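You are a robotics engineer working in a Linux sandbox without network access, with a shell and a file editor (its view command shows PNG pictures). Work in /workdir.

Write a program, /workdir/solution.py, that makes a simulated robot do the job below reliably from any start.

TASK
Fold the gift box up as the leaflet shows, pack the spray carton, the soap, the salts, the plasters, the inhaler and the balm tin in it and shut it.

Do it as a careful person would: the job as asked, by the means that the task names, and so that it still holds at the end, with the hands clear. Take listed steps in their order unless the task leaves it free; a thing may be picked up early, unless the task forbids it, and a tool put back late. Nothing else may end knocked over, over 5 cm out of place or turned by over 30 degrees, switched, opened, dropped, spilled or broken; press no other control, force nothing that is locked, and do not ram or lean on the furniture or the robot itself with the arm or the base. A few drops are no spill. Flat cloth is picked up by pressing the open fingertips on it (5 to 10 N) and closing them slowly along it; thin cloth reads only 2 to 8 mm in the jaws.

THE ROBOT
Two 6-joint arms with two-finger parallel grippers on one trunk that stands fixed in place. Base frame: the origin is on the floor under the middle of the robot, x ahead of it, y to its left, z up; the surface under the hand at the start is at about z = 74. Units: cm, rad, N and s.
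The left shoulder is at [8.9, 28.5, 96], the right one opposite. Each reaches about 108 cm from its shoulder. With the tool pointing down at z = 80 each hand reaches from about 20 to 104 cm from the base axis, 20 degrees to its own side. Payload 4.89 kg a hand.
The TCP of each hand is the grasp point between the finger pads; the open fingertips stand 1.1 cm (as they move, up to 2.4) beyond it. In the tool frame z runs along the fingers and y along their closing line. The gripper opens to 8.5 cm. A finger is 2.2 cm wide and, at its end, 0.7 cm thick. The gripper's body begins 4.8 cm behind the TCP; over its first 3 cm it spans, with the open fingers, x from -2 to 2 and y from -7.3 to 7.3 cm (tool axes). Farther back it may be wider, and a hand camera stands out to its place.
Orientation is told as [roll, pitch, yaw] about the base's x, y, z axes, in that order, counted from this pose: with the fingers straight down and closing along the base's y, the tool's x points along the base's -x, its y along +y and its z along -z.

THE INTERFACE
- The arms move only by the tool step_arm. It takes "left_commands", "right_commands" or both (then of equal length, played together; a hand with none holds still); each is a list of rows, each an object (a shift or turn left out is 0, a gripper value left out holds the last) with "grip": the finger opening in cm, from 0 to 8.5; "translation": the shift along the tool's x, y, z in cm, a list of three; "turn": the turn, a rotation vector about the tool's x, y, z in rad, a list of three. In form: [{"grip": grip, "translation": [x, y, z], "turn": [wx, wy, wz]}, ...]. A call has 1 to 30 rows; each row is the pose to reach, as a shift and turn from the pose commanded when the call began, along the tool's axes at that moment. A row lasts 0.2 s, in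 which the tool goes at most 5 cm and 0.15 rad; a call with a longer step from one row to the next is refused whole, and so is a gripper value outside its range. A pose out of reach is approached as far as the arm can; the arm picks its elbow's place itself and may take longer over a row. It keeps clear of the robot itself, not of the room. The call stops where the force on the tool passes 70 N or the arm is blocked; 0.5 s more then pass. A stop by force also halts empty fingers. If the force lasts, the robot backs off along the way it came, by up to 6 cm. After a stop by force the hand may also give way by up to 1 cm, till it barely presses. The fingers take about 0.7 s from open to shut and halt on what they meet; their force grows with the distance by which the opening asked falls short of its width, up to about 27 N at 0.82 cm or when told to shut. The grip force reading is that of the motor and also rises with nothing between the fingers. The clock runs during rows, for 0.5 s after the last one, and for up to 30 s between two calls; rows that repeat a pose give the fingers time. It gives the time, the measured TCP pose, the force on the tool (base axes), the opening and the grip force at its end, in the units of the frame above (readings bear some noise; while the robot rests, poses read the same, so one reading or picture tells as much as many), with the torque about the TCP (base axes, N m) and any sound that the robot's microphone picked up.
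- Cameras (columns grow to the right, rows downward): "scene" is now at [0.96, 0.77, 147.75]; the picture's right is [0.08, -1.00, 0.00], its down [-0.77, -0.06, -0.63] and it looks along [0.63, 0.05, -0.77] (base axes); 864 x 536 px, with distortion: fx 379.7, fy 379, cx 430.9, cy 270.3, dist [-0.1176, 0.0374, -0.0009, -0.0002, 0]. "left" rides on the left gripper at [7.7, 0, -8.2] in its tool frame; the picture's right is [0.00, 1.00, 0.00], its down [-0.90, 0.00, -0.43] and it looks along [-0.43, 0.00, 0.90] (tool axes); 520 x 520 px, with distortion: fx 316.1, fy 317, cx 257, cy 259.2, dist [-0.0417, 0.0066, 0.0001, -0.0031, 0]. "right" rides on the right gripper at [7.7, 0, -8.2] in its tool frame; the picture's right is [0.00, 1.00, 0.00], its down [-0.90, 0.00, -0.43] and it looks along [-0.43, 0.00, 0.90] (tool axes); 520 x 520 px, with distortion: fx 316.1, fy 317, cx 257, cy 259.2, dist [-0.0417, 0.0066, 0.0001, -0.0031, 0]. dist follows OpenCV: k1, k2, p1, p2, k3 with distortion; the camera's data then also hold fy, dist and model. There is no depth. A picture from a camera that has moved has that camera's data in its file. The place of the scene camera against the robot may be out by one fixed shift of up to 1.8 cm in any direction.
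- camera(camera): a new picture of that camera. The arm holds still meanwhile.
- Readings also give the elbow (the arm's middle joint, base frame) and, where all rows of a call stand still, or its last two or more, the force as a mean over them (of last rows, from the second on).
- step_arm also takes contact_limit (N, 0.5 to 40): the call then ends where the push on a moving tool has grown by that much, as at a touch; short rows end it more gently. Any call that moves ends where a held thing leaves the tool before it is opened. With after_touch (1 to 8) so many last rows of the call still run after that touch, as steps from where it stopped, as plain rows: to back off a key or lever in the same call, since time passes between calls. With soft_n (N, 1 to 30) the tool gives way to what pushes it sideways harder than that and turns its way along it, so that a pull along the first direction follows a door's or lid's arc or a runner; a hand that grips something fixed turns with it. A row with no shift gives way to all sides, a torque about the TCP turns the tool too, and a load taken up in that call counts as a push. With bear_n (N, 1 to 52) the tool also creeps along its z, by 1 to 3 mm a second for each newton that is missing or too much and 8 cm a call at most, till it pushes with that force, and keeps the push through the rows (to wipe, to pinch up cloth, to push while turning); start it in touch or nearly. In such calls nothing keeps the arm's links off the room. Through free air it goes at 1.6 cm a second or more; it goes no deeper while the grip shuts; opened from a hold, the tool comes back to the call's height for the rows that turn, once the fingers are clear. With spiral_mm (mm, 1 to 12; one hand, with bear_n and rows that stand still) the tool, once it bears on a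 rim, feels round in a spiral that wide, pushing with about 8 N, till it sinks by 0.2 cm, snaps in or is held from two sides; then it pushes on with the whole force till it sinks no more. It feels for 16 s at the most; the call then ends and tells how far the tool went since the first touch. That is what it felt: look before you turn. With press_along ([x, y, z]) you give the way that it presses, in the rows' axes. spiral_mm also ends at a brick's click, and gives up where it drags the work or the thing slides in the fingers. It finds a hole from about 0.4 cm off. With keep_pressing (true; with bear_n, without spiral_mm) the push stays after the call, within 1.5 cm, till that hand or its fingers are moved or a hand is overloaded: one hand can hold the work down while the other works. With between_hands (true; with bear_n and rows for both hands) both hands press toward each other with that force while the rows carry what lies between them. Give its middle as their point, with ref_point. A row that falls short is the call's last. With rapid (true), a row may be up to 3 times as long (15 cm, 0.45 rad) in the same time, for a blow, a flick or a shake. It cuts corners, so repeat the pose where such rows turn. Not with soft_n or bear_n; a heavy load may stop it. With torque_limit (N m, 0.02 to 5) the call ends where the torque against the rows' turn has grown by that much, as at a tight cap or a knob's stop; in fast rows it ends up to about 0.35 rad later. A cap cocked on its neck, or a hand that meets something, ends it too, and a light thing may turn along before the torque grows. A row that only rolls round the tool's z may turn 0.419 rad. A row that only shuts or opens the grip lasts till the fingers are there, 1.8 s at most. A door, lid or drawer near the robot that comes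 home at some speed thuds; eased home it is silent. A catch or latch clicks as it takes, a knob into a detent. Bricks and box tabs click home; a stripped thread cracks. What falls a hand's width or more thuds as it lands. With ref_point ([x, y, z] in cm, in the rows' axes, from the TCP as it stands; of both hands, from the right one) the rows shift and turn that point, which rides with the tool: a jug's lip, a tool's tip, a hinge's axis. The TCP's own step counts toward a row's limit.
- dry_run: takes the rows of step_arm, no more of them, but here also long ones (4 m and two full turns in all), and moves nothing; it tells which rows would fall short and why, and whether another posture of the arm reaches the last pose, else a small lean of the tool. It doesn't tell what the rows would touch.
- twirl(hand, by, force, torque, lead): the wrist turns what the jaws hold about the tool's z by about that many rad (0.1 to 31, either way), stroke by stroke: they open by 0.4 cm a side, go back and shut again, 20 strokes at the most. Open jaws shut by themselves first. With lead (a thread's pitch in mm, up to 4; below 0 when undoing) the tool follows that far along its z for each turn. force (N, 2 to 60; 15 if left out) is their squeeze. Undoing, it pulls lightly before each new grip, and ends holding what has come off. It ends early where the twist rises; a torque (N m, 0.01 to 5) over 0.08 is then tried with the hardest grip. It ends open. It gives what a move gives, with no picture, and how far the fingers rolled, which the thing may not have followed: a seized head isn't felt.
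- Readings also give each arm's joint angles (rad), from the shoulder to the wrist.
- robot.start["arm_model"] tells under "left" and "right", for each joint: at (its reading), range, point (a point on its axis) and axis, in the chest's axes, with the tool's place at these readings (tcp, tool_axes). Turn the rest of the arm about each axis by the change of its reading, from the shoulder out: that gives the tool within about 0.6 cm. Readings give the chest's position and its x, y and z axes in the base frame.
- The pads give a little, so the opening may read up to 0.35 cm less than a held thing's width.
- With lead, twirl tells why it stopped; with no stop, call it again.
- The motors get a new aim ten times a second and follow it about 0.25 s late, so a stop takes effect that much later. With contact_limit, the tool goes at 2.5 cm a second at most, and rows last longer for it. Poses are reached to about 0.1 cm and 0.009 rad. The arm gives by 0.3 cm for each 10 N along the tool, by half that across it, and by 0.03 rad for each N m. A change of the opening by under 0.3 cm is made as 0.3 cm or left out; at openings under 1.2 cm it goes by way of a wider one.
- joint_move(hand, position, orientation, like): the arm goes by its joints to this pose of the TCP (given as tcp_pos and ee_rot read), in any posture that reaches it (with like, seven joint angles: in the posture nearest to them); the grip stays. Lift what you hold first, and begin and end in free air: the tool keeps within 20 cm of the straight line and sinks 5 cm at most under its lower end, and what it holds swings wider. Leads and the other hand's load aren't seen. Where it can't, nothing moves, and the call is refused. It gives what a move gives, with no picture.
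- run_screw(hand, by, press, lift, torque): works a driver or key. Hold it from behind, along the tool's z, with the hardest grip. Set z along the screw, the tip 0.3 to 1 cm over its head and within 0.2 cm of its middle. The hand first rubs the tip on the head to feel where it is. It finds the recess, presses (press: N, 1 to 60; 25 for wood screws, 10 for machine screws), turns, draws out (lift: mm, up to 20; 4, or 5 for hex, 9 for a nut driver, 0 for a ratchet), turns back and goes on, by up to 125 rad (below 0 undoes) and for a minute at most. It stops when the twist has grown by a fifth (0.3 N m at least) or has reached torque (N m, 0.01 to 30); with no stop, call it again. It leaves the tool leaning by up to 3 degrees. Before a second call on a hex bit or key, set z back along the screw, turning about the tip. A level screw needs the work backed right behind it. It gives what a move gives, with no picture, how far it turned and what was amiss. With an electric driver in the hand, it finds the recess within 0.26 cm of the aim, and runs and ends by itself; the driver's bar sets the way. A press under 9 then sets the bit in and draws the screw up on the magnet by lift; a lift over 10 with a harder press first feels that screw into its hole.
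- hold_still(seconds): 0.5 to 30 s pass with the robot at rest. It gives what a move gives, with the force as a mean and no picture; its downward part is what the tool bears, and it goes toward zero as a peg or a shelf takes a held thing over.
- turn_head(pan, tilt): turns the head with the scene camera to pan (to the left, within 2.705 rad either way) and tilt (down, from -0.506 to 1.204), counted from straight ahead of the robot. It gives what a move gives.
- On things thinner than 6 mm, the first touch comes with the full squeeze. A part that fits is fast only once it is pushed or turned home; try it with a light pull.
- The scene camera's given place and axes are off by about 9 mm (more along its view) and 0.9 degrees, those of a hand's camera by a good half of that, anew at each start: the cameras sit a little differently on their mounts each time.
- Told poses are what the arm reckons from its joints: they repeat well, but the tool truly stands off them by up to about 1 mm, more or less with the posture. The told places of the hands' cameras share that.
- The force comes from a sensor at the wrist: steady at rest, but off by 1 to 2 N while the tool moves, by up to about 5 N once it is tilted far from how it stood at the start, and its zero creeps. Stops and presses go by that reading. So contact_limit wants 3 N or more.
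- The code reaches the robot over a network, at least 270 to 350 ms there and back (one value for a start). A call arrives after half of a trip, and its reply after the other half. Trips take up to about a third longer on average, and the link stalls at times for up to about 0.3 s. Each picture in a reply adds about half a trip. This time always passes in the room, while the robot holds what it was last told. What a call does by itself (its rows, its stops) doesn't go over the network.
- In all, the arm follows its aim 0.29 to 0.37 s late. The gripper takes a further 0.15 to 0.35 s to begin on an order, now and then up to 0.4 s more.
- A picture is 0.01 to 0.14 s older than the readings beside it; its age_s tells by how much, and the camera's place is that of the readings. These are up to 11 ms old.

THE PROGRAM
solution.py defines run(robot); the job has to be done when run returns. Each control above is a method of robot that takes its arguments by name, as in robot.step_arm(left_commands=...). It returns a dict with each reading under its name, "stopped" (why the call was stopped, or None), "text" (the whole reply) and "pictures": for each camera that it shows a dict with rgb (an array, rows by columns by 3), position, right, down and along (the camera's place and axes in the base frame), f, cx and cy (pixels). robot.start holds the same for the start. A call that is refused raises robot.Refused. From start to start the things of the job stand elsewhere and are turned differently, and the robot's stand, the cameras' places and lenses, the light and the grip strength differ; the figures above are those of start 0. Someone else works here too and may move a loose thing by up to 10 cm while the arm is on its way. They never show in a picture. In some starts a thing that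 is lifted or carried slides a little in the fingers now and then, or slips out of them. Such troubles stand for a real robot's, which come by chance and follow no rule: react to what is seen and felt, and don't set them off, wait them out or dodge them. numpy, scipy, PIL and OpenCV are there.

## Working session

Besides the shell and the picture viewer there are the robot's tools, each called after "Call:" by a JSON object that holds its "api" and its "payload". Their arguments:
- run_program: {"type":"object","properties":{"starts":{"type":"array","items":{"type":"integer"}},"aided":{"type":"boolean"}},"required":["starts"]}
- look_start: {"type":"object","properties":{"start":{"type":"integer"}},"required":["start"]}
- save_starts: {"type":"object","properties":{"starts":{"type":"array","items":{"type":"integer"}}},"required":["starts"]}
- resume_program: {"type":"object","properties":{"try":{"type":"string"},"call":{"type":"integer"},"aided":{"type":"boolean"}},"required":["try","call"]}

Start 0 reads:
t: 0.0
left_tcp_pos: [65.19, 41.06, 101.87]
left_ee_rot: [0.0, -0.002, 0.0]
left_force: [0.0, 0.0, 0.0]
left_torque: [0.0, 0.0, 0.0]
left_grip_width: 8.52
left_finger_force: 0.0
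left_joint angles: [-0.213, 0.239, 0.0, 1.621, 1.862, 1.571, -0.213]
left_elbow: [15.99, 43.38, 137.29]
right_tcp_pos: [62.41, -15.42, 103.77]
right_ee_rot: [0.0, 0.0, 0.0]
right_force: [0.0, 0.0, 0.0]
right_torque: [0.0, 0.0, 0.0]
right_grip_width: 8.52
right_finger_force: 0.1
right_joint angles: [0.223, 0.302, 0.0, 1.491, 1.792, 1.571, 0.223]
right_elbow: [18.21, -38.5, 136.59]
chest position: [0.01, -0.0, 95.99]
chest axes: [[1.0, 0.0, 0.0], [0.0, 1.0, 0.0], [0.0, 0.0, 1.0]]
head pan, tilt: [0.08, 0.883]
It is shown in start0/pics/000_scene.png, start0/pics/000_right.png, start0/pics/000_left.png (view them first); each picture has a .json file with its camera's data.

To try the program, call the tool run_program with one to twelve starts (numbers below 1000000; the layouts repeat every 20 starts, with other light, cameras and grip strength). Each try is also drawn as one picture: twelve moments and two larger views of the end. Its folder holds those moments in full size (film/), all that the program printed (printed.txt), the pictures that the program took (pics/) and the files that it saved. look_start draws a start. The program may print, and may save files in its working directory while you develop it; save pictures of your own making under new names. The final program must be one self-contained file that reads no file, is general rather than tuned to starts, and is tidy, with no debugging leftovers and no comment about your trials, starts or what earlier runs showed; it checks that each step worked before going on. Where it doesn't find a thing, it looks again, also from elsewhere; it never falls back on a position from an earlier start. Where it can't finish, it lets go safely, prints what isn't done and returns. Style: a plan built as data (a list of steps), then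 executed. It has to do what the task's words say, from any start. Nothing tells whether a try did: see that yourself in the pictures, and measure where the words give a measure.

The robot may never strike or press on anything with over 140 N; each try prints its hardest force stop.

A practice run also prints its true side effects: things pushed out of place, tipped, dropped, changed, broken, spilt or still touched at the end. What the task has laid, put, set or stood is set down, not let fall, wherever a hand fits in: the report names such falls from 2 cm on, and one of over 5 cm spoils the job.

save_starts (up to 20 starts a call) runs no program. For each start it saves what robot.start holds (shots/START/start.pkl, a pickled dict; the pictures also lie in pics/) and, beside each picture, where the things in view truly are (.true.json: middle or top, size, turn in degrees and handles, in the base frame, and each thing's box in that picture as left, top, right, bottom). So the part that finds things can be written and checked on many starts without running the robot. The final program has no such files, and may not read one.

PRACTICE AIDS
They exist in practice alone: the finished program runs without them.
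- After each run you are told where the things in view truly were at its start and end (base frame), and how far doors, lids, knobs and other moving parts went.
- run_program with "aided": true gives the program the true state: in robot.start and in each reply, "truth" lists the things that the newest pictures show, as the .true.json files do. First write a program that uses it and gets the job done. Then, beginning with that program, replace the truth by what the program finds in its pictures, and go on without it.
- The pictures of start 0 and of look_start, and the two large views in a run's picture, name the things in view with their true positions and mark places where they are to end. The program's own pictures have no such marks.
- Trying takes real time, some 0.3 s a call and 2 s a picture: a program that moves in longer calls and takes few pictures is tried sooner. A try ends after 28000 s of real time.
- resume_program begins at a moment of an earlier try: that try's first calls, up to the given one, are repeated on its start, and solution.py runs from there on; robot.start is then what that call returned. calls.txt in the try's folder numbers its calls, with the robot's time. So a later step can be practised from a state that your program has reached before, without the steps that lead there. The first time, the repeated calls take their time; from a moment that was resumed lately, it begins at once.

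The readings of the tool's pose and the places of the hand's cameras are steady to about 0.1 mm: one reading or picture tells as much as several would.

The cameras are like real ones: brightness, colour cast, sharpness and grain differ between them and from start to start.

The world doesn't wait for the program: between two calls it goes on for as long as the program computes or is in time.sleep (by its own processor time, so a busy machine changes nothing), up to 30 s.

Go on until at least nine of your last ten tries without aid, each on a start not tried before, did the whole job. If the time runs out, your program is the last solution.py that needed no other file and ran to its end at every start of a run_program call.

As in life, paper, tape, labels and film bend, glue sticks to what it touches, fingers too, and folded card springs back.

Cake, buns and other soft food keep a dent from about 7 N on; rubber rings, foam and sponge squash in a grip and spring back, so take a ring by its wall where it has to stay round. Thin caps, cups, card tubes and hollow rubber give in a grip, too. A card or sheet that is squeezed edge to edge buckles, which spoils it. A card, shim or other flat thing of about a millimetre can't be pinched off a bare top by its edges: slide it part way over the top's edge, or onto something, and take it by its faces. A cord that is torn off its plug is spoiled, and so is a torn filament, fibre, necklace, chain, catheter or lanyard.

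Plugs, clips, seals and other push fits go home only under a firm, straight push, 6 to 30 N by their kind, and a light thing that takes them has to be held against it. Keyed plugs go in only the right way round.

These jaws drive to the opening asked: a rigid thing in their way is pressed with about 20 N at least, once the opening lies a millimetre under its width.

```bash
cd /workdir; ls -laR . | head -50; cat start0/pics/*.json; nproc; free -g; python3 --version
```

```text
.:
total 16
drwxr-xr-x  4 agent agent 4096 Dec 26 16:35 .
drwxr-xr-x 22 root  root  4096 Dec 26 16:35 ..
drwxr-xr-x  2 agent agent 4096 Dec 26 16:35 pics
drwxr-xr-x  3 agent agent 4096 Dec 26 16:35 start0

./pics:
total 8
drwxr-xr-x 2 agent agent 4096 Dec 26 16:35 .
drwxr-xr-x 4 agent agent 4096 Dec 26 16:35 ..

./start0:
total 12
drwxr-xr-x 3 agent agent 4096 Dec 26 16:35 .
drwxr-xr-x 4 agent agent 4096 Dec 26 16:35 ..
drwxr-xr-x 2 agent agent 4096 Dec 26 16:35 pics

./start0/pics:
total 1304
drwxr-xr-x 2 agent agent   4096 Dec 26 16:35 .
drwxr-xr-x 3 agent agent   4096 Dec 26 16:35 ..
-rw-r--r-- 1 agent agent    272 Jan  1  1970 000_left.json
-rw-r--r-- 1 agent agent 372214 Jan  1  1970 000_left.png
-rw-r--r-- 1 agent agent    273 Jan  1  1970 000_right.json
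-rw-r--r-- 1 agent agent 330346 Jan  1  1970 000_right.png
-rw-r--r-- 1 agent agent    273 Jan  1  1970 000_scene.json
-rw-r--r-- 1 agent agent 608799 Jan  1  1970 000_scene.png
{"position": [57.56, 41.0, 109.96], "right": [0.0011, 1.0, 0.0004], "down": [0.9023, -0.0011, 0.4312], "along": [0.4312, -0.0001, -0.9023], "f": 316.1, "cx": 257.0, "cy": 259.2, "fy": 317.0, "dist": [-0.0417, 0.0066, 0.0001, -0.0031, 0], "model": "radial", "age_s": 0.021}{"position": [54.78, -15.51, 111.95], "right": [0.0001, 1.0, 0.0013], "down": [0.9032, -0.0006, 0.4293], "along": [0.4293, 0.0011, -0.9032], "f": 316.1, "cx": 257.0, "cy": 259.2, "fy": 317.0, "dist": [-0.0417, 0.0066, 0.0001, -0.0031, 0], "model": "radial", "age_s": 0.022}{"position": [0.96, 0.77, 147.75], "right": [0.0795, -0.9968, 0.0], "down": [-0.7706, -0.0615, -0.6343], "along": [0.6323, 0.0505, -0.773], "f": 379.7, "cx": 430.9, "cy": 270.3, "fy": 379.0, "dist": [-0.1176, 0.0374, -0.0009, -0.0002, 0], "model": "radial", "age_s": 0.025}2
               total        used        free      shared  buff/cache   available
Mem:               3           0           3           0           0           3
Swap:              0           0           0
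Python 3.13.15
```

View /workdir/start0/pics/000_scene.png

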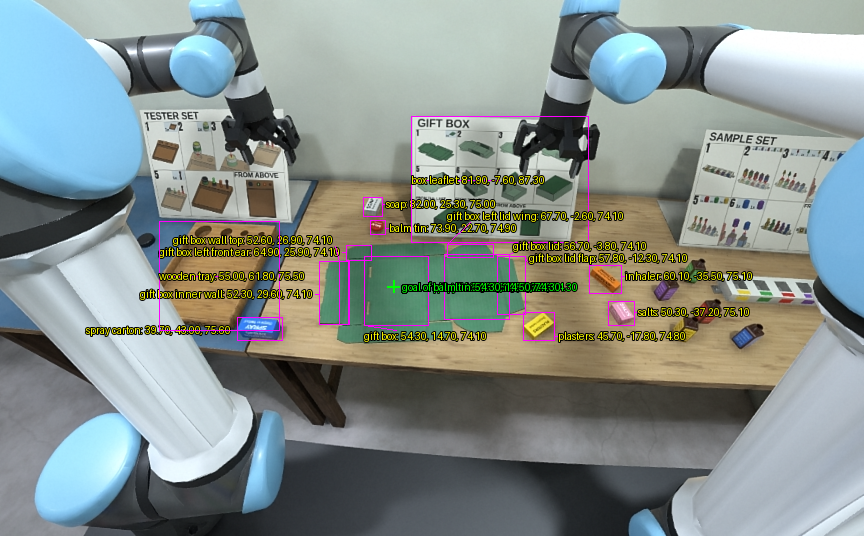

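View /workdir/start0/pics/000_right.png

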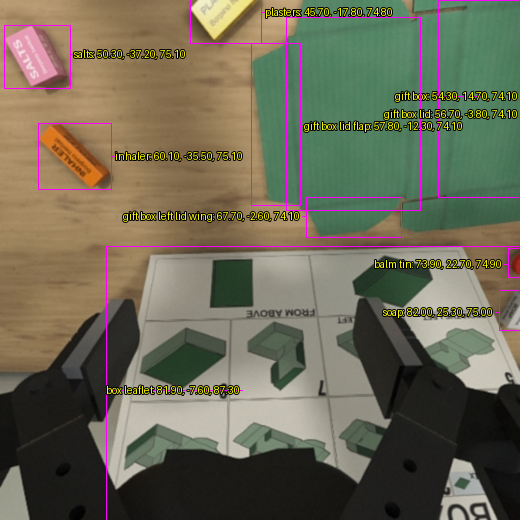

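View /workdir/start0/pics/000_left.png

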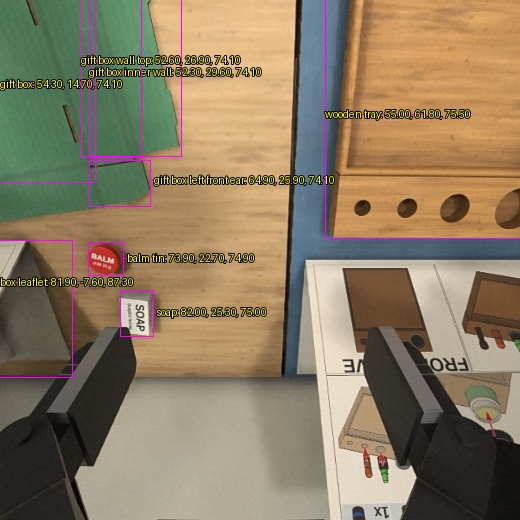

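Call:
{"api": "save_starts", "payload": {"starts": [0,1,2,3,4,5,6,7,8,9,10,11,12,13,14,15,16,17,18,19]}}

```text
shots/0: start.pkl, pics/000_scene.true.json, pics/000_right.true.json, pics/000_left.true.json
shots/1: start.pkl, pics/000_scene.true.json, pics/000_right.true.json, pics/000_left.true.json
shots/2: start.pkl, pics/000_scene.true.json, pics/000_right.true.json, pics/000_left.true.json
shots/3: start.pkl, pics/000_scene.true.json, pics/000_right.true.json, pics/000_left.true.json
shots/4: start.pkl, pics/000_scene.true.json, pics/000_right.true.json, pics/000_left.true.json
shots/5: start.pkl, pics/000_scene.true.json, pics/000_right.true.json, pics/000_left.true.json
shots/6: start.pkl, pics/000_scene.true.json, pics/000_right.true.json, pics/000_left.true.json
shots/7: start.pkl, pics/000_scene.true.json, pics/000_right.true.json, pics/000_left.true.json
shots/8: start.pkl, pics/000_scene.true.json, pics/000_right.true.json, pics/000_left.true.json
shots/9: start.pkl, pics/000_scene.true.json, pics/000_right.true.json, pics/000_left.true.json
shots/10: start.pkl, pics/000_scene.true.json, pics/000_right.true.json, pics/000_left.true.json
shots/11: start.pkl, pics/000_scene.true.json, pics/000_right.true.json, pics/000_left.true.json
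shots/12: start.pkl, pics/000_scene.true.json, pics/000_right.true.json, pics/000_left.true.json
shots/13: start.pkl, pics/000_scene.true.json, pics/000_right.true.json, pics/000_left.true.json
shots/14: start.pkl, pics/000_scene.true.json, pics/000_right.true.json, pics/000_left.true.json
shots/15: start.pkl, pics/000_scene.true.json, pics/000_right.true.json, pics/000_left.true.json
shots/16: start.pkl, pics/000_scene.true.json, pics/000_right.true.json, pics/000_left.true.json
shots/17: start.pkl, pics/000_scene.true.json, pics/000_right.true.json, pics/000_left.true.json
shots/18: start.pkl, pics/000_scene.true.json, pics/000_right.true.json, pics/000_left.true.json
shots/19: start.pkl, pics/000_scene.true.json, pics/000_right.true.json, pics/000_left.true.json
```

```bash
cd /workdir; ls -la shots/0 shots/0/pics; cat shots/0/pics/000_scene.true.json; python3 -c "
import pickle,numpy as np
d=pickle.load(open('shots/0/start.pkl','rb'))
for k,v in d.items():
    if k=='pictures':
        for c,p in v.items(): print(c,{a:(b if a!='rgb' else b.shape) for a,b in p.items()})
    else: print(k,':',v)
"; pip list 2>/dev/null
```

```text
shots/0:
total 2960
drwxr-xr-x  3 agent agent    4096 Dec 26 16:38 .
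drwxr-xr-x 22 agent agent    4096 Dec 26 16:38 ..
drwxr-xr-x  2 agent agent    4096 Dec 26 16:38 pics
-rw-r--r--  1 agent agent 3016693 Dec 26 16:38 start.pkl

shots/0/pics:
total 1324
drwxr-xr-x 2 agent agent   4096 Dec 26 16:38 .
drwxr-xr-x 3 agent agent   4096 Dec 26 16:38 ..
-rw-r--r-- 1 agent agent    272 Jan  1  1970 000_left.json
-rw-r--r-- 1 agent agent 377157 Jan  1  1970 000_left.png
-rw-r--r-- 1 agent agent   2716 Jan  1  1970 000_left.true.json
-rw-r--r-- 1 agent agent    273 Jan  1  1970 000_right.json
-rw-r--r-- 1 agent agent 325400 Jan  1  1970 000_right.png
-rw-r--r-- 1 agent agent   2769 Jan  1  1970 000_right.true.json
-rw-r--r-- 1 agent agent    273 Jan  1  1970 000_scene.json
-rw-r--r-- 1 agent agent 611795 Jan  1  1970 000_scene.png
-rw-r--r-- 1 agent agent   2925 Jan  1  1970 000_scene.true.json
{"time_s": 0.0, "things": [{"name": "gift box", "centre": [54.3, 14.7, 74.1], "size": [19.3, 14.3, 0.3], "yaw": -172.0, "tilt": 0, "foot_top_z": [74.0, 74.3], "box": [364, 256, 428, 325]}, {"name": "spray carton", "centre": [39.7, 43.0, 75.6], "size": [8.2, 3.3, 3.3], "yaw": 90.0, "tilt": 0, "foot_top_z": [74.0, 77.3], "box": [237, 317, 282, 340]}, {"name": "gift box inside", "top": [54.3, 14.5, 74.3], "size": [16.6, 10.6], "yaw": -172.0}, {"name": "soap", "centre": [82.0, 25.3, 75.0], "size": [5.5, 3.6, 2.0], "yaw": -8.0, "tilt": 0, "foot_top_z": [74.0, 76.0], "box": [363, 197, 382, 216]}, {"name": "salts", "centre": [50.3, -37.2, 75.1], "size": [4.5, 3.2, 2.2], "yaw": -161.0, "tilt": 0, "foot_top_z": [74.0, 76.2], "box": [608, 301, 634, 325]}, {"name": "plasters", "centre": [45.7, -17.8, 74.8], "size": [6.0, 3.4, 1.7], "yaw": 130.0, "tilt": 0, "foot_top_z": [74.0, 75.7], "box": [523, 312, 554, 340]}, {"name": "inhaler", "centre": [60.1, -35.5, 75.1], "size":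 [7.2, 2.2, 2.2], "yaw": -140.0, "tilt": 0, "foot_top_z": [74.0, 76.2], "box": [589, 265, 621, 293]}, {"name": "balm tin", "centre": [73.9, 22.7, 74.9], "size": [3.7, 3.7, 1.8], "yaw": 73.0, "tilt": 0, "foot_top_z": [74.0, 75.8], "box": [370, 220, 385, 234]}, {"name": "box leaflet", "centre": [81.9, -7.6, 87.3], "size": [42.0, 19.3, 26.5], "yaw": -88.0, "tilt": 0, "foot_top_z": [74.0, 100.5], "box": [411, 116, 588, 242]}, {"name": "gift box lid flap", "centre": [57.8, -12.3, 74.1], "handles": [[58.0, -13.5, 74.1]], "moves": "turns", "axis": [-0.99, -0.13, 0.0], "pivot": [57.6, -10.3, 74.1], "now": 0.0, "shut_open": [90.0, 0.0], "box": [497, 256, 525, 314]}, {"name": "gift box left front ear", "centre": [64.9, 25.9, 74.1], "handles": [[63.7, 28.1, 74.1]], "moves": "turns", "axis": [0.99, 0.13, 0.0], "pivot": [65.4, 23.1, 74.1], "now": -0.0, "shut_open": [90.0, 0.0], "box": [346, 245, 371, 260]}, {"name": "gift box lid", "centre": [56.7, -3.8, 74.1], "moves": "turns", "axis": [-0.99, -0.13, 0.0], "pivot": [55.8, 2.8, 74.1], "now": 0.0, "shut_open": [90.0, 0.0], "box": [444, 254, 509, 319]}, {"name": "gift box inner wall", "centre": [52.3, 29.6, 74.1], "handles": [[52.1, 31.1, 74.1]], "moves": "turns", "axis": [0.99, 0.13, 0.0], "pivot": [52.6, 27.2, 74.1], "now": 0.0, "shut_open": [90.0, 0.0], "box": [319, 261, 348, 324]}, {"name": "gift box left lid wing", "centre": [67.7, -2.6, 74.1], "handles": [[69.2, -3.5, 74.1]], "moves": "turns", "axis": [0.13, -0.99, 0.0], "pivot": [65.8, -2.6, 74.1], "now": 0.0, "shut_open": [90.0, 0.0], "box": [447, 244, 493, 257]}, {"name": "gift box wall top", "centre": [52.6, 26.9, 74.1], "moves": "turns", "axis": [0.99, 0.13, 0.0], "pivot": [52.7, 26.6, 74.1], "now": -0.0, "shut_open": [90.0, 0.0], "box": [339, 261, 349, 324]}, {"name": "wooden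 tray", "centre": [55.0, 61.8, 75.5], "size": [24.0, 30.8, 3.0], "yaw": -90.0, "tilt": 0, "foot_top_z": [74.0, 77.0], "box": [159, 221, 279, 330]}]}stopped : None
text : t: 0.0
left_tcp_pos: [65.19, 41.06, 101.87]
left_ee_rot: [0.0, -0.002, 0.0]
left_force: [0.0, 0.0, 0.0]
left_torque: [0.0, 0.0, 0.0]
left_grip_width: 8.52
left_finger_force: 0.0
left_joint angles: [-0.213, 0.239, 0.0, 1.621, 1.862, 1.571, -0.213]
left_elbow: [15.99, 43.38, 137.29]
right_tcp_pos: [62.41, -15.42, 103.77]
right_ee_rot: [0.0, 0.0, 0.0]
right_force: [0.0, 0.0, 0.0]
right_torque: [0.0, 0.0, 0.0]
right_grip_width: 8.52
right_finger_force: 0.1
right_joint angles: [0.223, 0.302, 0.0, 1.491, 1.792, 1.571, 0.223]
right_elbow: [18.21, -38.5, 136.59]
chest position: [0.01, -0.0, 95.99]
chest axes: [[1.0, 0.0, 0.0], [0.0, 1.0, 0.0], [0.0, 0.0, 1.0]]
head pan, tilt: [0.08, 0.883]
t : 0.0
left_tcp_pos : [65.19, 41.06, 101.87]
left_ee_rot : [0.0, -0.002, 0.0]
left_force : [0.0, 0.0, 0.0]
left_torque : [0.0, 0.0, 0.0]
left_grip_width : 8.52
left_finger_force : 0.0
left_joint angles : [-0.213, 0.239, 0.0, 1.621, 1.862, 1.571, -0.213]
left_elbow : [15.99, 43.38, 137.29]
right_tcp_pos : [62.41, -15.42, 103.77]
right_ee_rot : [0.0, 0.0, 0.0]
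right_force : [0.0, 0.0, 0.0]
right_torque : [0.0, 0.0, 0.0]
right_grip_width : 8.52
right_finger_force : 0.1
right_joint angles : [0.223, 0.302, 0.0, 1.491, 1.792, 1.571, 0.223]
right_elbow : [18.21, -38.5, 136.59]
chest position : [0.01, -0.0, 95.99]
chest axes : [[1.0, 0.0, 0.0], [0.0, 1.0, 0.0], [0.0, 0.0, 1.0]]
head pan, tilt : [0.08, 0.883]
scene {'position': array([  0.96,   0.77, 147.75]), 'right': array([ 0.0795, -0.9968,  0.    ]), 'down': array([-0.7706, -0.0615, -0.6343]), 'along': array([ 0.6323,  0.0505, -0.773 ]), 'f': 379.7, 'cx': 430.9, 'cy': 270.3, 'fy': 379.0, 'dist': array([-0.1176,  0.0374, -0.0009, -0.0002,  0.    ]), 'model': 'radial', 'age_s': 0.025, 'rgb': (536, 864, 3)}
right {'position': array([ 54.78, -15.51, 111.95]), 'right': array([1.0e-04, 1.0e+00, 1.3e-03]), 'down': array([ 9.032e-01, -6.000e-04,  4.293e-01]), 'along': array([ 0.4293,  0.0011, -0.9032]), 'f': 316.1, 'cx': 257.0, 'cy': 259.2, 'fy': 317.0, 'dist': array([-0.0417,  0.0066,  0.0001, -0.0031,  0.    ]), 'model': 'radial', 'age_s': 0.022, 'rgb': (520, 520, 3)}
left {'position': array([ 57.56,  41.  , 109.96]), 'right': array([1.1e-03, 1.0e+00, 4.0e-04]), 'down': array([ 0.9023, -0.0011,  0.4312]), 'along': array([ 4.312e-01, -1.000e-04, -9.023e-01]), 'f': 316.1, 'cx': 257.0, 'cy': 259.2, 'fy': 317.0, 'dist': array([-0.0417,  0.0066,  0.0001, -0.0031,  0.    ]), 'model': 'radial', 'age_s': 0.021, 'rgb': (520, 520, 3)}
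arm_model : {'left': {'at': [-0.21276, 0.23894, 0.0, 1.62211, 1.86279, 1.5701, -0.2131], 'range': [[-2.96706, 2.96706], [-1.65806, 1.95477], [0.0, 0.0], [0.03491, 2.86234], [-1.15192, 4.76475], [-2.96706, 2.96706], [-3.05433, 3.05433]], 'point': [[6.0, 42.0, 0.0], [8.91, 28.51, 0.0], [8.91, 28.51, 0.0], [15.98, 43.44, 41.29], [52.69, 51.37, 30.07], [55.37, 38.95, 30.07], [65.17, 41.06, 20.09]], 'axis': [[0.0, 0.0, -1.0], [-0.2111, 0.9775, 0.0], [0.0, 0.0, 0.0], [-0.2111, 0.9775, 0.0], [0.2111, -0.9775, 0.0], [0.9775, 0.2111, 0.0016], [-0.0017, 0.0004, 1.0]], 'slides': [False, False, False, False, False, False, False], 'tcp': [65.19, 41.05, 5.88], 'tool_axes': [[-1.0, 0.0004, -0.0017], [0.0004, 1.0, -0.0004], [0.0017, -0.0004, -1.0]]}, 'right': {'at': [0.2234, 0.30194, 0.0, 1.48999, 1.7921, 1.5701, 0.2227], 'range': [[-2.96706, 2.96706], [-1.65806, 1.95477], [0.0, 0.0], [0.03491, 2.86234], [-1.15192, 4.76475], [-2.96706, 2.96706], [-3.05433, 3.05433]], 'point': [[6.0, -42.0, 0.0], [2.94, -28.54, 0.0], [2.94, -28.54, 0.0], [18.17, -38.52, 40.58], [55.47, -30.04, 31.97], [52.65, -17.66, 31.97], [62.4, -15.44, 21.97]], 'axis': [[0.0, 0.0, 1.0], [-0.2216, 0.9751, 0.0], [0.0, 0.0, 0.0], [-0.2216, 0.9751, 0.0], [0.2216, -0.9751, 0.0], [-0.9751, -0.2216, 0.0], [-0.0002, 0.0007, -1.0]], 'slides': [False, False, False, False, False, False, False], 'tcp': [62.4, -15.43, 7.77], 'tool_axes': [[-1.0, -0.0007, 0.0002], [-0.0007, 1.0, 0.0007], [-0.0002, 0.0007, -1.0]]}}
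```

```bash
cd /workdir; python3 -c "
import json,glob
for s in range(20):
    th={}
    for c in ['scene','left','right']:
        for t in json.load(open(f'shots/{s}/pics/000_{c}.true.json'))['things']:
            th.setdefault(t['name'],t)
    print('---',s)
    for n,t in th.items():
        if 'moves' in t: continue
        print('  ',n,t.get('centre',t.get('top')),t.get('size'),t.get('yaw'))
"
python3 -c "
from PIL import Image
for k in range(4):
    W=Image.new('RGB',(864*2,400*3))
    for i in range(6):
        s=k*6+i
        if s>=20: break
        im=Image.open(f'/workdir/shots/{s}/pics/000_scene.png').crop((0,60,864,460))
        W.paste(im,(864*(i%2),400*(i//2)))
    W.save(f'/tmp/m{k}.png')
"; python3 -c "import numpy,scipy,cv2;print(numpy.__version__,scipy.__version__,cv2.__version__)"; python3 -c "import mujoco"; python3 -c "import matplotlib"; python3 -c "import torch"; which gcc
```

```text
--- 0
   gift box [54.3, 14.7, 74.1] [19.3, 14.3, 0.3] -172.0
   spray carton [39.7, 43.0, 75.6] [8.2, 3.3, 3.3] 90.0
   gift box inside [54.3, 14.5, 74.3] [16.6, 10.6] -172.0
   soap [82.0, 25.3, 75.0] [5.5, 3.6, 2.0] -8.0
   salts [50.3, -37.2, 75.1] [4.5, 3.2, 2.2] -161.0
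   plasters [45.7, -17.8, 74.8] [6.0, 3.4, 1.7] 130.0
   inhaler [60.1, -35.5, 75.1] [7.2, 2.2, 2.2] -140.0
   balm tin [73.9, 22.7, 74.9] [3.7, 3.7, 1.8] 73.0
   box leaflet [81.9, -7.6, 87.3] [42.0, 19.3, 26.5] -88.0
   wooden tray [55.0, 61.8, 75.5] [24.0, 30.8, 3.0] -90.0
--- 1
   gift box [59.9, -1.2, 74.1] [19.3, 14.3, 0.3] -163.0
   spray carton [58.0, 36.4, 75.6] [8.2, 3.3, 3.3] -109.0
   gift box inside [59.9, -1.3, 74.3] [16.6, 10.6] -163.0
   soap [87.4, 26.8, 75.0] [5.5, 3.6, 2.0] -142.0
   salts [48.0, -22.1, 75.1] [4.5, 3.2, 2.2] 57.0
   plasters [83.4, -31.8, 74.8] [6.0, 3.4, 1.7] -126.0
   inhaler [59.5, -36.6, 75.1] [7.2, 2.2, 2.2] 45.0
   balm tin [91.9, 35.0, 74.9] [3.7, 3.7, 1.8] -91.0
--- 2
   gift box [46.7, -12.5, 74.1] [19.3, 14.3, 0.3] 8.0
   spray carton [40.3, 25.5, 75.6] [8.2, 3.3, 3.3] -11.0
   gift box inside [46.7, -12.4, 74.3] [16.6, 10.6] 8.0
   soap [39.4, 40.3, 75.0] [5.5, 3.6, 2.0] -84.0
   salts [61.8, 2.2, 75.1] [4.5, 3.2, 2.2] 83.0
   plasters [42.9, -36.3, 74.8] [6.0, 3.4, 1.7] 16.0
   inhaler [60.0, -40.9, 75.1] [7.2, 2.2, 2.2] 116.0
   balm tin [58.0, 33.3, 74.9] [3.7, 3.7, 1.8] -60.0
   box leaflet [75.8, -1.5, 87.3] [42.0, 19.3, 26.5] -88.0
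--- 3
   gift box [51.9, -7.5, 74.1] [19.3, 14.3, 0.3] 11.0
   spray carton [49.6, 38.5, 75.6] [8.2, 3.3, 3.3] 45.0
   gift box inside [51.9, -7.3, 74.3] [16.6, 10.6] 11.0
   soap [61.7, 22.3, 75.0] [5.5, 3.6, 2.0] -53.0
   salts [58.3, -38.6, 75.1] [4.5, 3.2, 2.2] 76.0
   plasters [72.2, -27.5, 74.8] [6.0, 3.4, 1.7] -103.0
   inhaler [51.6, -34.2, 75.1] [7.2, 2.2, 2.2] -84.0
   balm tin [65.1, 14.6, 74.9] [3.7, 3.7, 1.8] 8.0
   purple sample bottle [56.6, -49.0, 77.5] [3.0, 3.0, 7.0] -78.0
   yellow sample bottle [45.6, -50.0, 77.5] [3.0, 3.0, 7.0] -105.0
   green sample bottle [62.6, -58.0, 77.5] [3.0, 3.0, 7.0] -96.0
   red sample bottle [50.6, -57.0, 77.5] [3.0, 3.0, 7.0] -87.0
--- 4
   gift box [57.6, 3.4, 74.1] [19.3, 14.3, 0.3] 147.0
   spray carton [83.0, 22.7, 75.6] [8.2, 3.3, 3.3] 41.0
   gift box inside [57.5, 3.3, 74.3] [16.6, 10.6] 147.0
   soap [55.5, 27.2, 75.0] [5.5, 3.6, 2.0] 142.0
   salts [55.3, -32.1, 75.1] [4.5, 3.2, 2.2] 104.0
   plasters [74.8, -33.7, 74.8] [6.0, 3.4, 1.7] 4.0
   inhaler [85.9, -34.1, 75.1] [7.2, 2.2, 2.2] -51.0
   balm tin [69.7, 29.7, 74.9] [3.7, 3.7, 1.8] 76.0
--- 5
   gift box [64.8, -3.0, 74.1] [19.3, 14.3, 0.3] 170.0
   spray carton [57.2, 33.1, 75.6] [8.2, 3.3, 3.3] 106.0
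   gift box inside [64.8, -3.2, 74.3] [16.6, 10.6] 170.0
   soap [56.9, 23.4, 75.0] [5.5, 3.6, 2.0] -94.0
   salts [44.5, -30.9, 75.1] [4.5, 3.2, 2.2] 113.0
   plasters [61.5, -39.5, 74.8] [6.0, 3.4, 1.7] 21.0
   inhaler [46.9, -39.6, 75.1] [7.2, 2.2, 2.2] 39.0
   balm tin [81.8, 23.7, 74.9] [3.7, 3.7, 1.8] -6.0
   purple sample bottle [61.6, -59.0, 77.5] [3.0, 3.0, 7.0] -78.0
--- 6
   gift box [60.3, -9.1, 74.1] [19.3, 14.3, 0.3] 151.0
   spray carton [65.4, 33.2, 75.6] [8.2, 3.3, 3.3] 174.0
   gift box inside [60.2, -9.2, 74.3] [16.6, 10.6] 151.0
   soap [58.2, 14.8, 75.0] [5.5, 3.6, 2.0] 168.0
   salts [72.3, -42.3, 75.1] [4.5, 3.2, 2.2] 21.0
   plasters [77.2, -35.2, 74.8] [6.0, 3.4, 1.7] 91.0
   inhaler [57.8, -42.1, 75.1] [7.2, 2.2, 2.2] 59.0
   balm tin [50.6, 29.9, 74.9] [3.7, 3.7, 1.8] 40.0
   purple sample bottle [66.6, -54.0, 77.5] [3.0, 3.0, 7.0] -78.0
--- 7
   gift box [71.2, 5.7, 74.1] [19.3, 14.3, 0.3] 156.0
   spray carton [83.3, 33.4, 75.6] [8.2, 3.3, 3.3] 7.0
   gift box inside [71.1, 5.6, 74.3] [16.6, 10.6] 156.0
   soap [62.5, 38.1, 75.0] [5.5, 3.6, 2.0] 31.0
   salts [68.0, -30.3, 75.1] [4.5, 3.2, 2.2] -134.0
   plasters [82.1, -30.1, 74.8] [6.0, 3.4, 1.7] 148.0
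   inhaler [59.3, -28.8, 75.1] [7.2, 2.2, 2.2] 157.0
   balm tin [71.1, 29.3, 74.9] [3.7, 3.7, 1.8] -67.0
--- 8
   gift box [57.0, 8.4, 74.1] [19.3, 14.3, 0.3] 163.0
   spray carton [60.6, 39.7, 75.6] [8.2, 3.3, 3.3] 19.0
   gift box inside [57.0, 8.3, 74.3] [16.6, 10.6] 163.0
   soap [48.0, 35.1, 75.0] [5.5, 3.6, 2.0] -164.0
   salts [60.9, -30.3, 75.1] [4.5, 3.2, 2.2] 82.0
   plasters [73.4, -22.0, 74.8] [6.0, 3.4, 1.7] -114.0
   inhaler [83.6, -34.1, 75.1] [7.2, 2.2, 2.2] 72.0
   balm tin [70.6, 30.1, 74.9] [3.7, 3.7, 1.8] -65.0
   wooden tray [60.0, 61.8, 75.5] [24.0, 30.8, 3.0] -90.0
--- 9
   gift box [57.7, -1.6, 74.1] [19.3, 14.3, 0.3] 171.0
   spray carton [40.5, 9.9, 75.6] [8.2, 3.3, 3.3] -101.0
   gift box inside [57.7, -1.7, 74.3] [16.6, 10.6] 171.0
   soap [49.4, 23.4, 75.0] [5.5, 3.6, 2.0] -1.0
   salts [44.1, -37.8, 75.1] [4.5, 3.2, 2.2] 98.0
   plasters [52.6, -41.3, 74.8] [6.0, 3.4, 1.7] -168.0
   inhaler [68.9, -32.2, 75.1] [7.2, 2.2, 2.2] -63.0
   balm tin [62.9, 21.4, 74.9] [3.7, 3.7, 1.8] 178.0
   box leaflet [83.4, 2.1, 87.3] [42.0, 19.3, 26.5] -90.0
--- 10
   gift box [65.1, -3.0, 74.1] [19.3, 14.3, 0.3] 160.0
   spray carton [54.5, 18.3, 75.6] [8.2, 3.3, 3.3] 144.0
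   gift box inside [65.1, -3.2, 74.3] [16.6, 10.6] 160.0
   soap [81.3, 21.4, 75.0] [5.5, 3.6, 2.0] -155.0
   salts [76.1, -47.1, 75.1] [4.5, 3.2, 2.2] -135.0
   plasters [58.2, -36.8, 74.8] [6.0, 3.4, 1.7] 178.0
   inhaler [68.8, -44.5, 75.1] [7.2, 2.2, 2.2] 74.0
   balm tin [70.0, 30.0, 74.9] [3.7, 3.7, 1.8] -25.0
--- 11
   gift box [51.2, -14.5, 74.1] [19.3, 14.3, 0.3] 151.0
   spray carton [59.4, 13.1, 75.6] [8.2, 3.3, 3.3] 10.0
   gift box inside [51.1, -14.6, 74.3] [16.6, 10.6] 151.0
   soap [46.2, 24.3, 75.0] [5.5, 3.6, 2.0] 158.0
   salts [57.1, -49.2, 75.1] [4.5, 3.2, 2.2] 83.0
   plasters [48.2, -53.5, 74.8] [6.0, 3.4, 1.7] -82.0
   inhaler [66.1, -35.7, 75.1] [7.2, 2.2, 2.2] 77.0
   balm tin [37.6, 5.6, 74.9] [3.7, 3.7, 1.8] -97.0
   box leaflet [79.5, -0.5, 87.3] [42.0, 19.3, 26.5] -90.0
   purple sample bottle [51.6, -64.0, 77.5] [3.0, 3.0, 7.0] -78.0
   yellow sample bottle [40.6, -65.0, 77.5] [3.0, 3.0, 7.0] -105.0
--- 12
   gift box [56.9, 8.3, 74.1] [19.3, 14.3, 0.3] -173.0
   spray carton [46.9, 38.0, 75.6] [8.2, 3.3, 3.3] 54.0
   gift box inside [57.0, 8.1, 74.3] [16.6, 10.6] -173.0
   soap [76.5, 34.7, 75.0] [5.5, 3.6, 2.0] 174.0
   salts [42.3, -12.4, 75.1] [4.5, 3.2, 2.2] 100.0
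   plasters [57.3, -29.3, 74.8] [6.0, 3.4, 1.7] 3.0
   inhaler [69.9, -29.7, 75.1] [7.2, 2.2, 2.2] -111.0
   balm tin [58.9, 34.0, 74.9] [3.7, 3.7, 1.8] 100.0
--- 13
   gift box [59.9, -2.7, 74.1] [19.3, 14.3, 0.3] 15.0
   spray carton [73.8, 37.6, 75.6] [8.2, 3.3, 3.3] 119.0
   gift box inside [59.9, -2.6, 74.3] [16.6, 10.6] 15.0
   soap [85.3, 33.6, 75.0] [5.5, 3.6, 2.0] 48.0
   salts [61.2, -31.4, 75.1] [4.5, 3.2, 2.2] -95.0
   plasters [81.9, -28.3, 74.8] [6.0, 3.4, 1.7] 45.0
   inhaler [49.6, -31.0, 75.1] [7.2, 2.2, 2.2] -116.0
   balm tin [61.2, 32.1, 74.9] [3.7, 3.7, 1.8] -145.0
--- 14
   gift box [47.4, -7.6, 74.1] [19.3, 14.3, 0.3] -169.0
   spray carton [42.0, 22.5, 75.6] [8.2, 3.3, 3.3] -38.0
   gift box inside [47.4, -7.7, 74.3] [16.6, 10.6] -169.0
   soap [62.7, 23.9, 75.0] [5.5, 3.6, 2.0] -180.0
   salts [62.2, -43.6, 75.1] [4.5, 3.2, 2.2] -131.0
   plasters [69.7, -37.3, 74.8] [6.0, 3.4, 1.7] -59.0
   inhaler [37.2, -39.6, 75.1] [7.2, 2.2, 2.2] -100.0
   balm tin [39.5, 30.9, 74.9] [3.7, 3.7, 1.8] 22.0
--- 15
   gift box [58.5, 8.1, 74.1] [19.3, 14.3, 0.3] 163.0
   spray carton [52.6, 33.6, 75.6] [8.2, 3.3, 3.3] -45.0
   gift box inside [58.4, 7.9, 74.3] [16.6, 10.6] 163.0
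   soap [71.3, 31.3, 75.0] [5.5, 3.6, 2.0] -88.0
   salts [60.4, -27.2, 75.1] [4.5, 3.2, 2.2] 60.0
   plasters [74.3, -36.4, 74.8] [6.0, 3.4, 1.7] 72.0
   inhaler [49.7, -29.3, 75.1] [7.2, 2.2, 2.2] 124.0
   balm tin [66.6, 39.2, 74.9] [3.7, 3.7, 1.8] 56.0
--- 16
   gift box [46.2, -3.2, 74.1] [19.3, 14.3, 0.3] -165.0
   spray carton [46.3, 24.4, 75.6] [8.2, 3.3, 3.3] -154.0
   gift box inside [46.2, -3.3, 74.3] [16.6, 10.6] -165.0
   soap [58.6, 16.6, 75.0] [5.5, 3.6, 2.0] 1.0
   salts [47.9, -42.4, 75.1] [4.5, 3.2, 2.2] -68.0
   plasters [56.1, -44.9, 74.8] [6.0, 3.4, 1.7] -132.0
   inhaler [72.4, -41.8, 75.1] [7.2, 2.2, 2.2] 47.0
   balm tin [55.4, 30.4, 74.9] [3.7, 3.7, 1.8] -158.0
   purple sample bottle [51.6, -54.0, 77.5] [3.0, 3.0, 7.0] -78.0
   box leaflet [76.4, -5.6, 87.3] [42.0, 19.3, 26.5] -83.0
--- 17
   gift box [54.7, -16.0, 74.1] [19.3, 14.3, 0.3] -157.0
   spray carton [43.6, 5.3, 75.6] [8.2, 3.3, 3.3] -65.0
   gift box inside [54.8, -16.1, 74.3] [16.6, 10.6] -157.0
   soap [47.0, 18.3, 75.0] [5.5, 3.6, 2.0] -67.0
   salts [63.9, -52.8, 75.1] [4.5, 3.2, 2.2] 130.0
   plasters [73.2, -48.0, 74.8] [6.0, 3.4, 1.7] -129.0
   inhaler [44.7, -52.5, 75.1] [7.2, 2.2, 2.2] 139.0
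   balm tin [75.5, 22.5, 74.9] [3.7, 3.7, 1.8] -76.0
   yellow sample bottle [50.6, -65.0, 77.5] [3.0, 3.0, 7.0] -105.0
   purple sample bottle [61.6, -64.0, 77.5] [3.0, 3.0, 7.0] -78.0
--- 18
   gift box [67.2, 1.6, 74.1] [19.3, 14.3, 0.3] -175.0
   spray carton [66.2, 28.4, 75.6] [8.2, 3.3, 3.3] -95.0
   gift box inside [67.2, 1.4, 74.3] [16.6, 10.6] -175.0
   soap [75.7, 25.1, 75.0] [5.5, 3.6, 2.0] -99.0
   salts [90.9, -30.2, 75.1] [4.5, 3.2, 2.2] 168.0
   plasters [72.1, -46.7, 74.8] [6.0, 3.4, 1.7] 132.0
   inhaler [56.4, -41.3, 75.1] [7.2, 2.2, 2.2] -106.0
   balm tin [88.0, 33.1, 74.9] [3.7, 3.7, 1.8] -128.0
   purple sample bottle [71.6, -54.0, 77.5] [3.0, 3.0, 7.0] -78.0
--- 19
   gift box [51.8, -1.6, 74.1] [19.3, 14.3, 0.3] 18.0
   spray carton [49.5, 32.3, 75.6] [8.2, 3.3, 3.3] 177.0
   gift box inside [51.8, -1.5, 74.3] [16.6, 10.6] 18.0
   soap [63.6, 20.2, 75.0] [5.5, 3.6, 2.0] -66.0
   salts [67.4, -25.1, 75.1] [4.5, 3.2, 2.2] 74.0
   plasters [57.6, -24.3, 74.8] [6.0, 3.4, 1.7] 159.0
   inhaler [46.8, -44.0, 75.1] [7.2, 2.2, 2.2] -49.0
   balm tin [67.2, 13.1, 74.9] [3.7, 3.7, 1.8] 170.0
   box leaflet [83.3, -12.8, 87.3] [42.0, 19.3, 26.5] -91.0
   wooden tray [55.0, 51.8, 75.5] [24.0, 30.8, 3.0] -90.0
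2.3.5 1.16.1 4.12.0Traceback (most recent call last):
  File "<string>", line 1, in <module>
    import matplotlib
ModuleNotFoundError: No module named 'matplotlib'
Traceback (most recent call last):
  File "<string>", line 1, in <module>
    import torch
ModuleNotFoundError: No module named 'torch'
which: no gcc in (/usr/local/sbin:/usr/local/bin:/usr/sbin:/usr/bin:/sbin:/bin)
```

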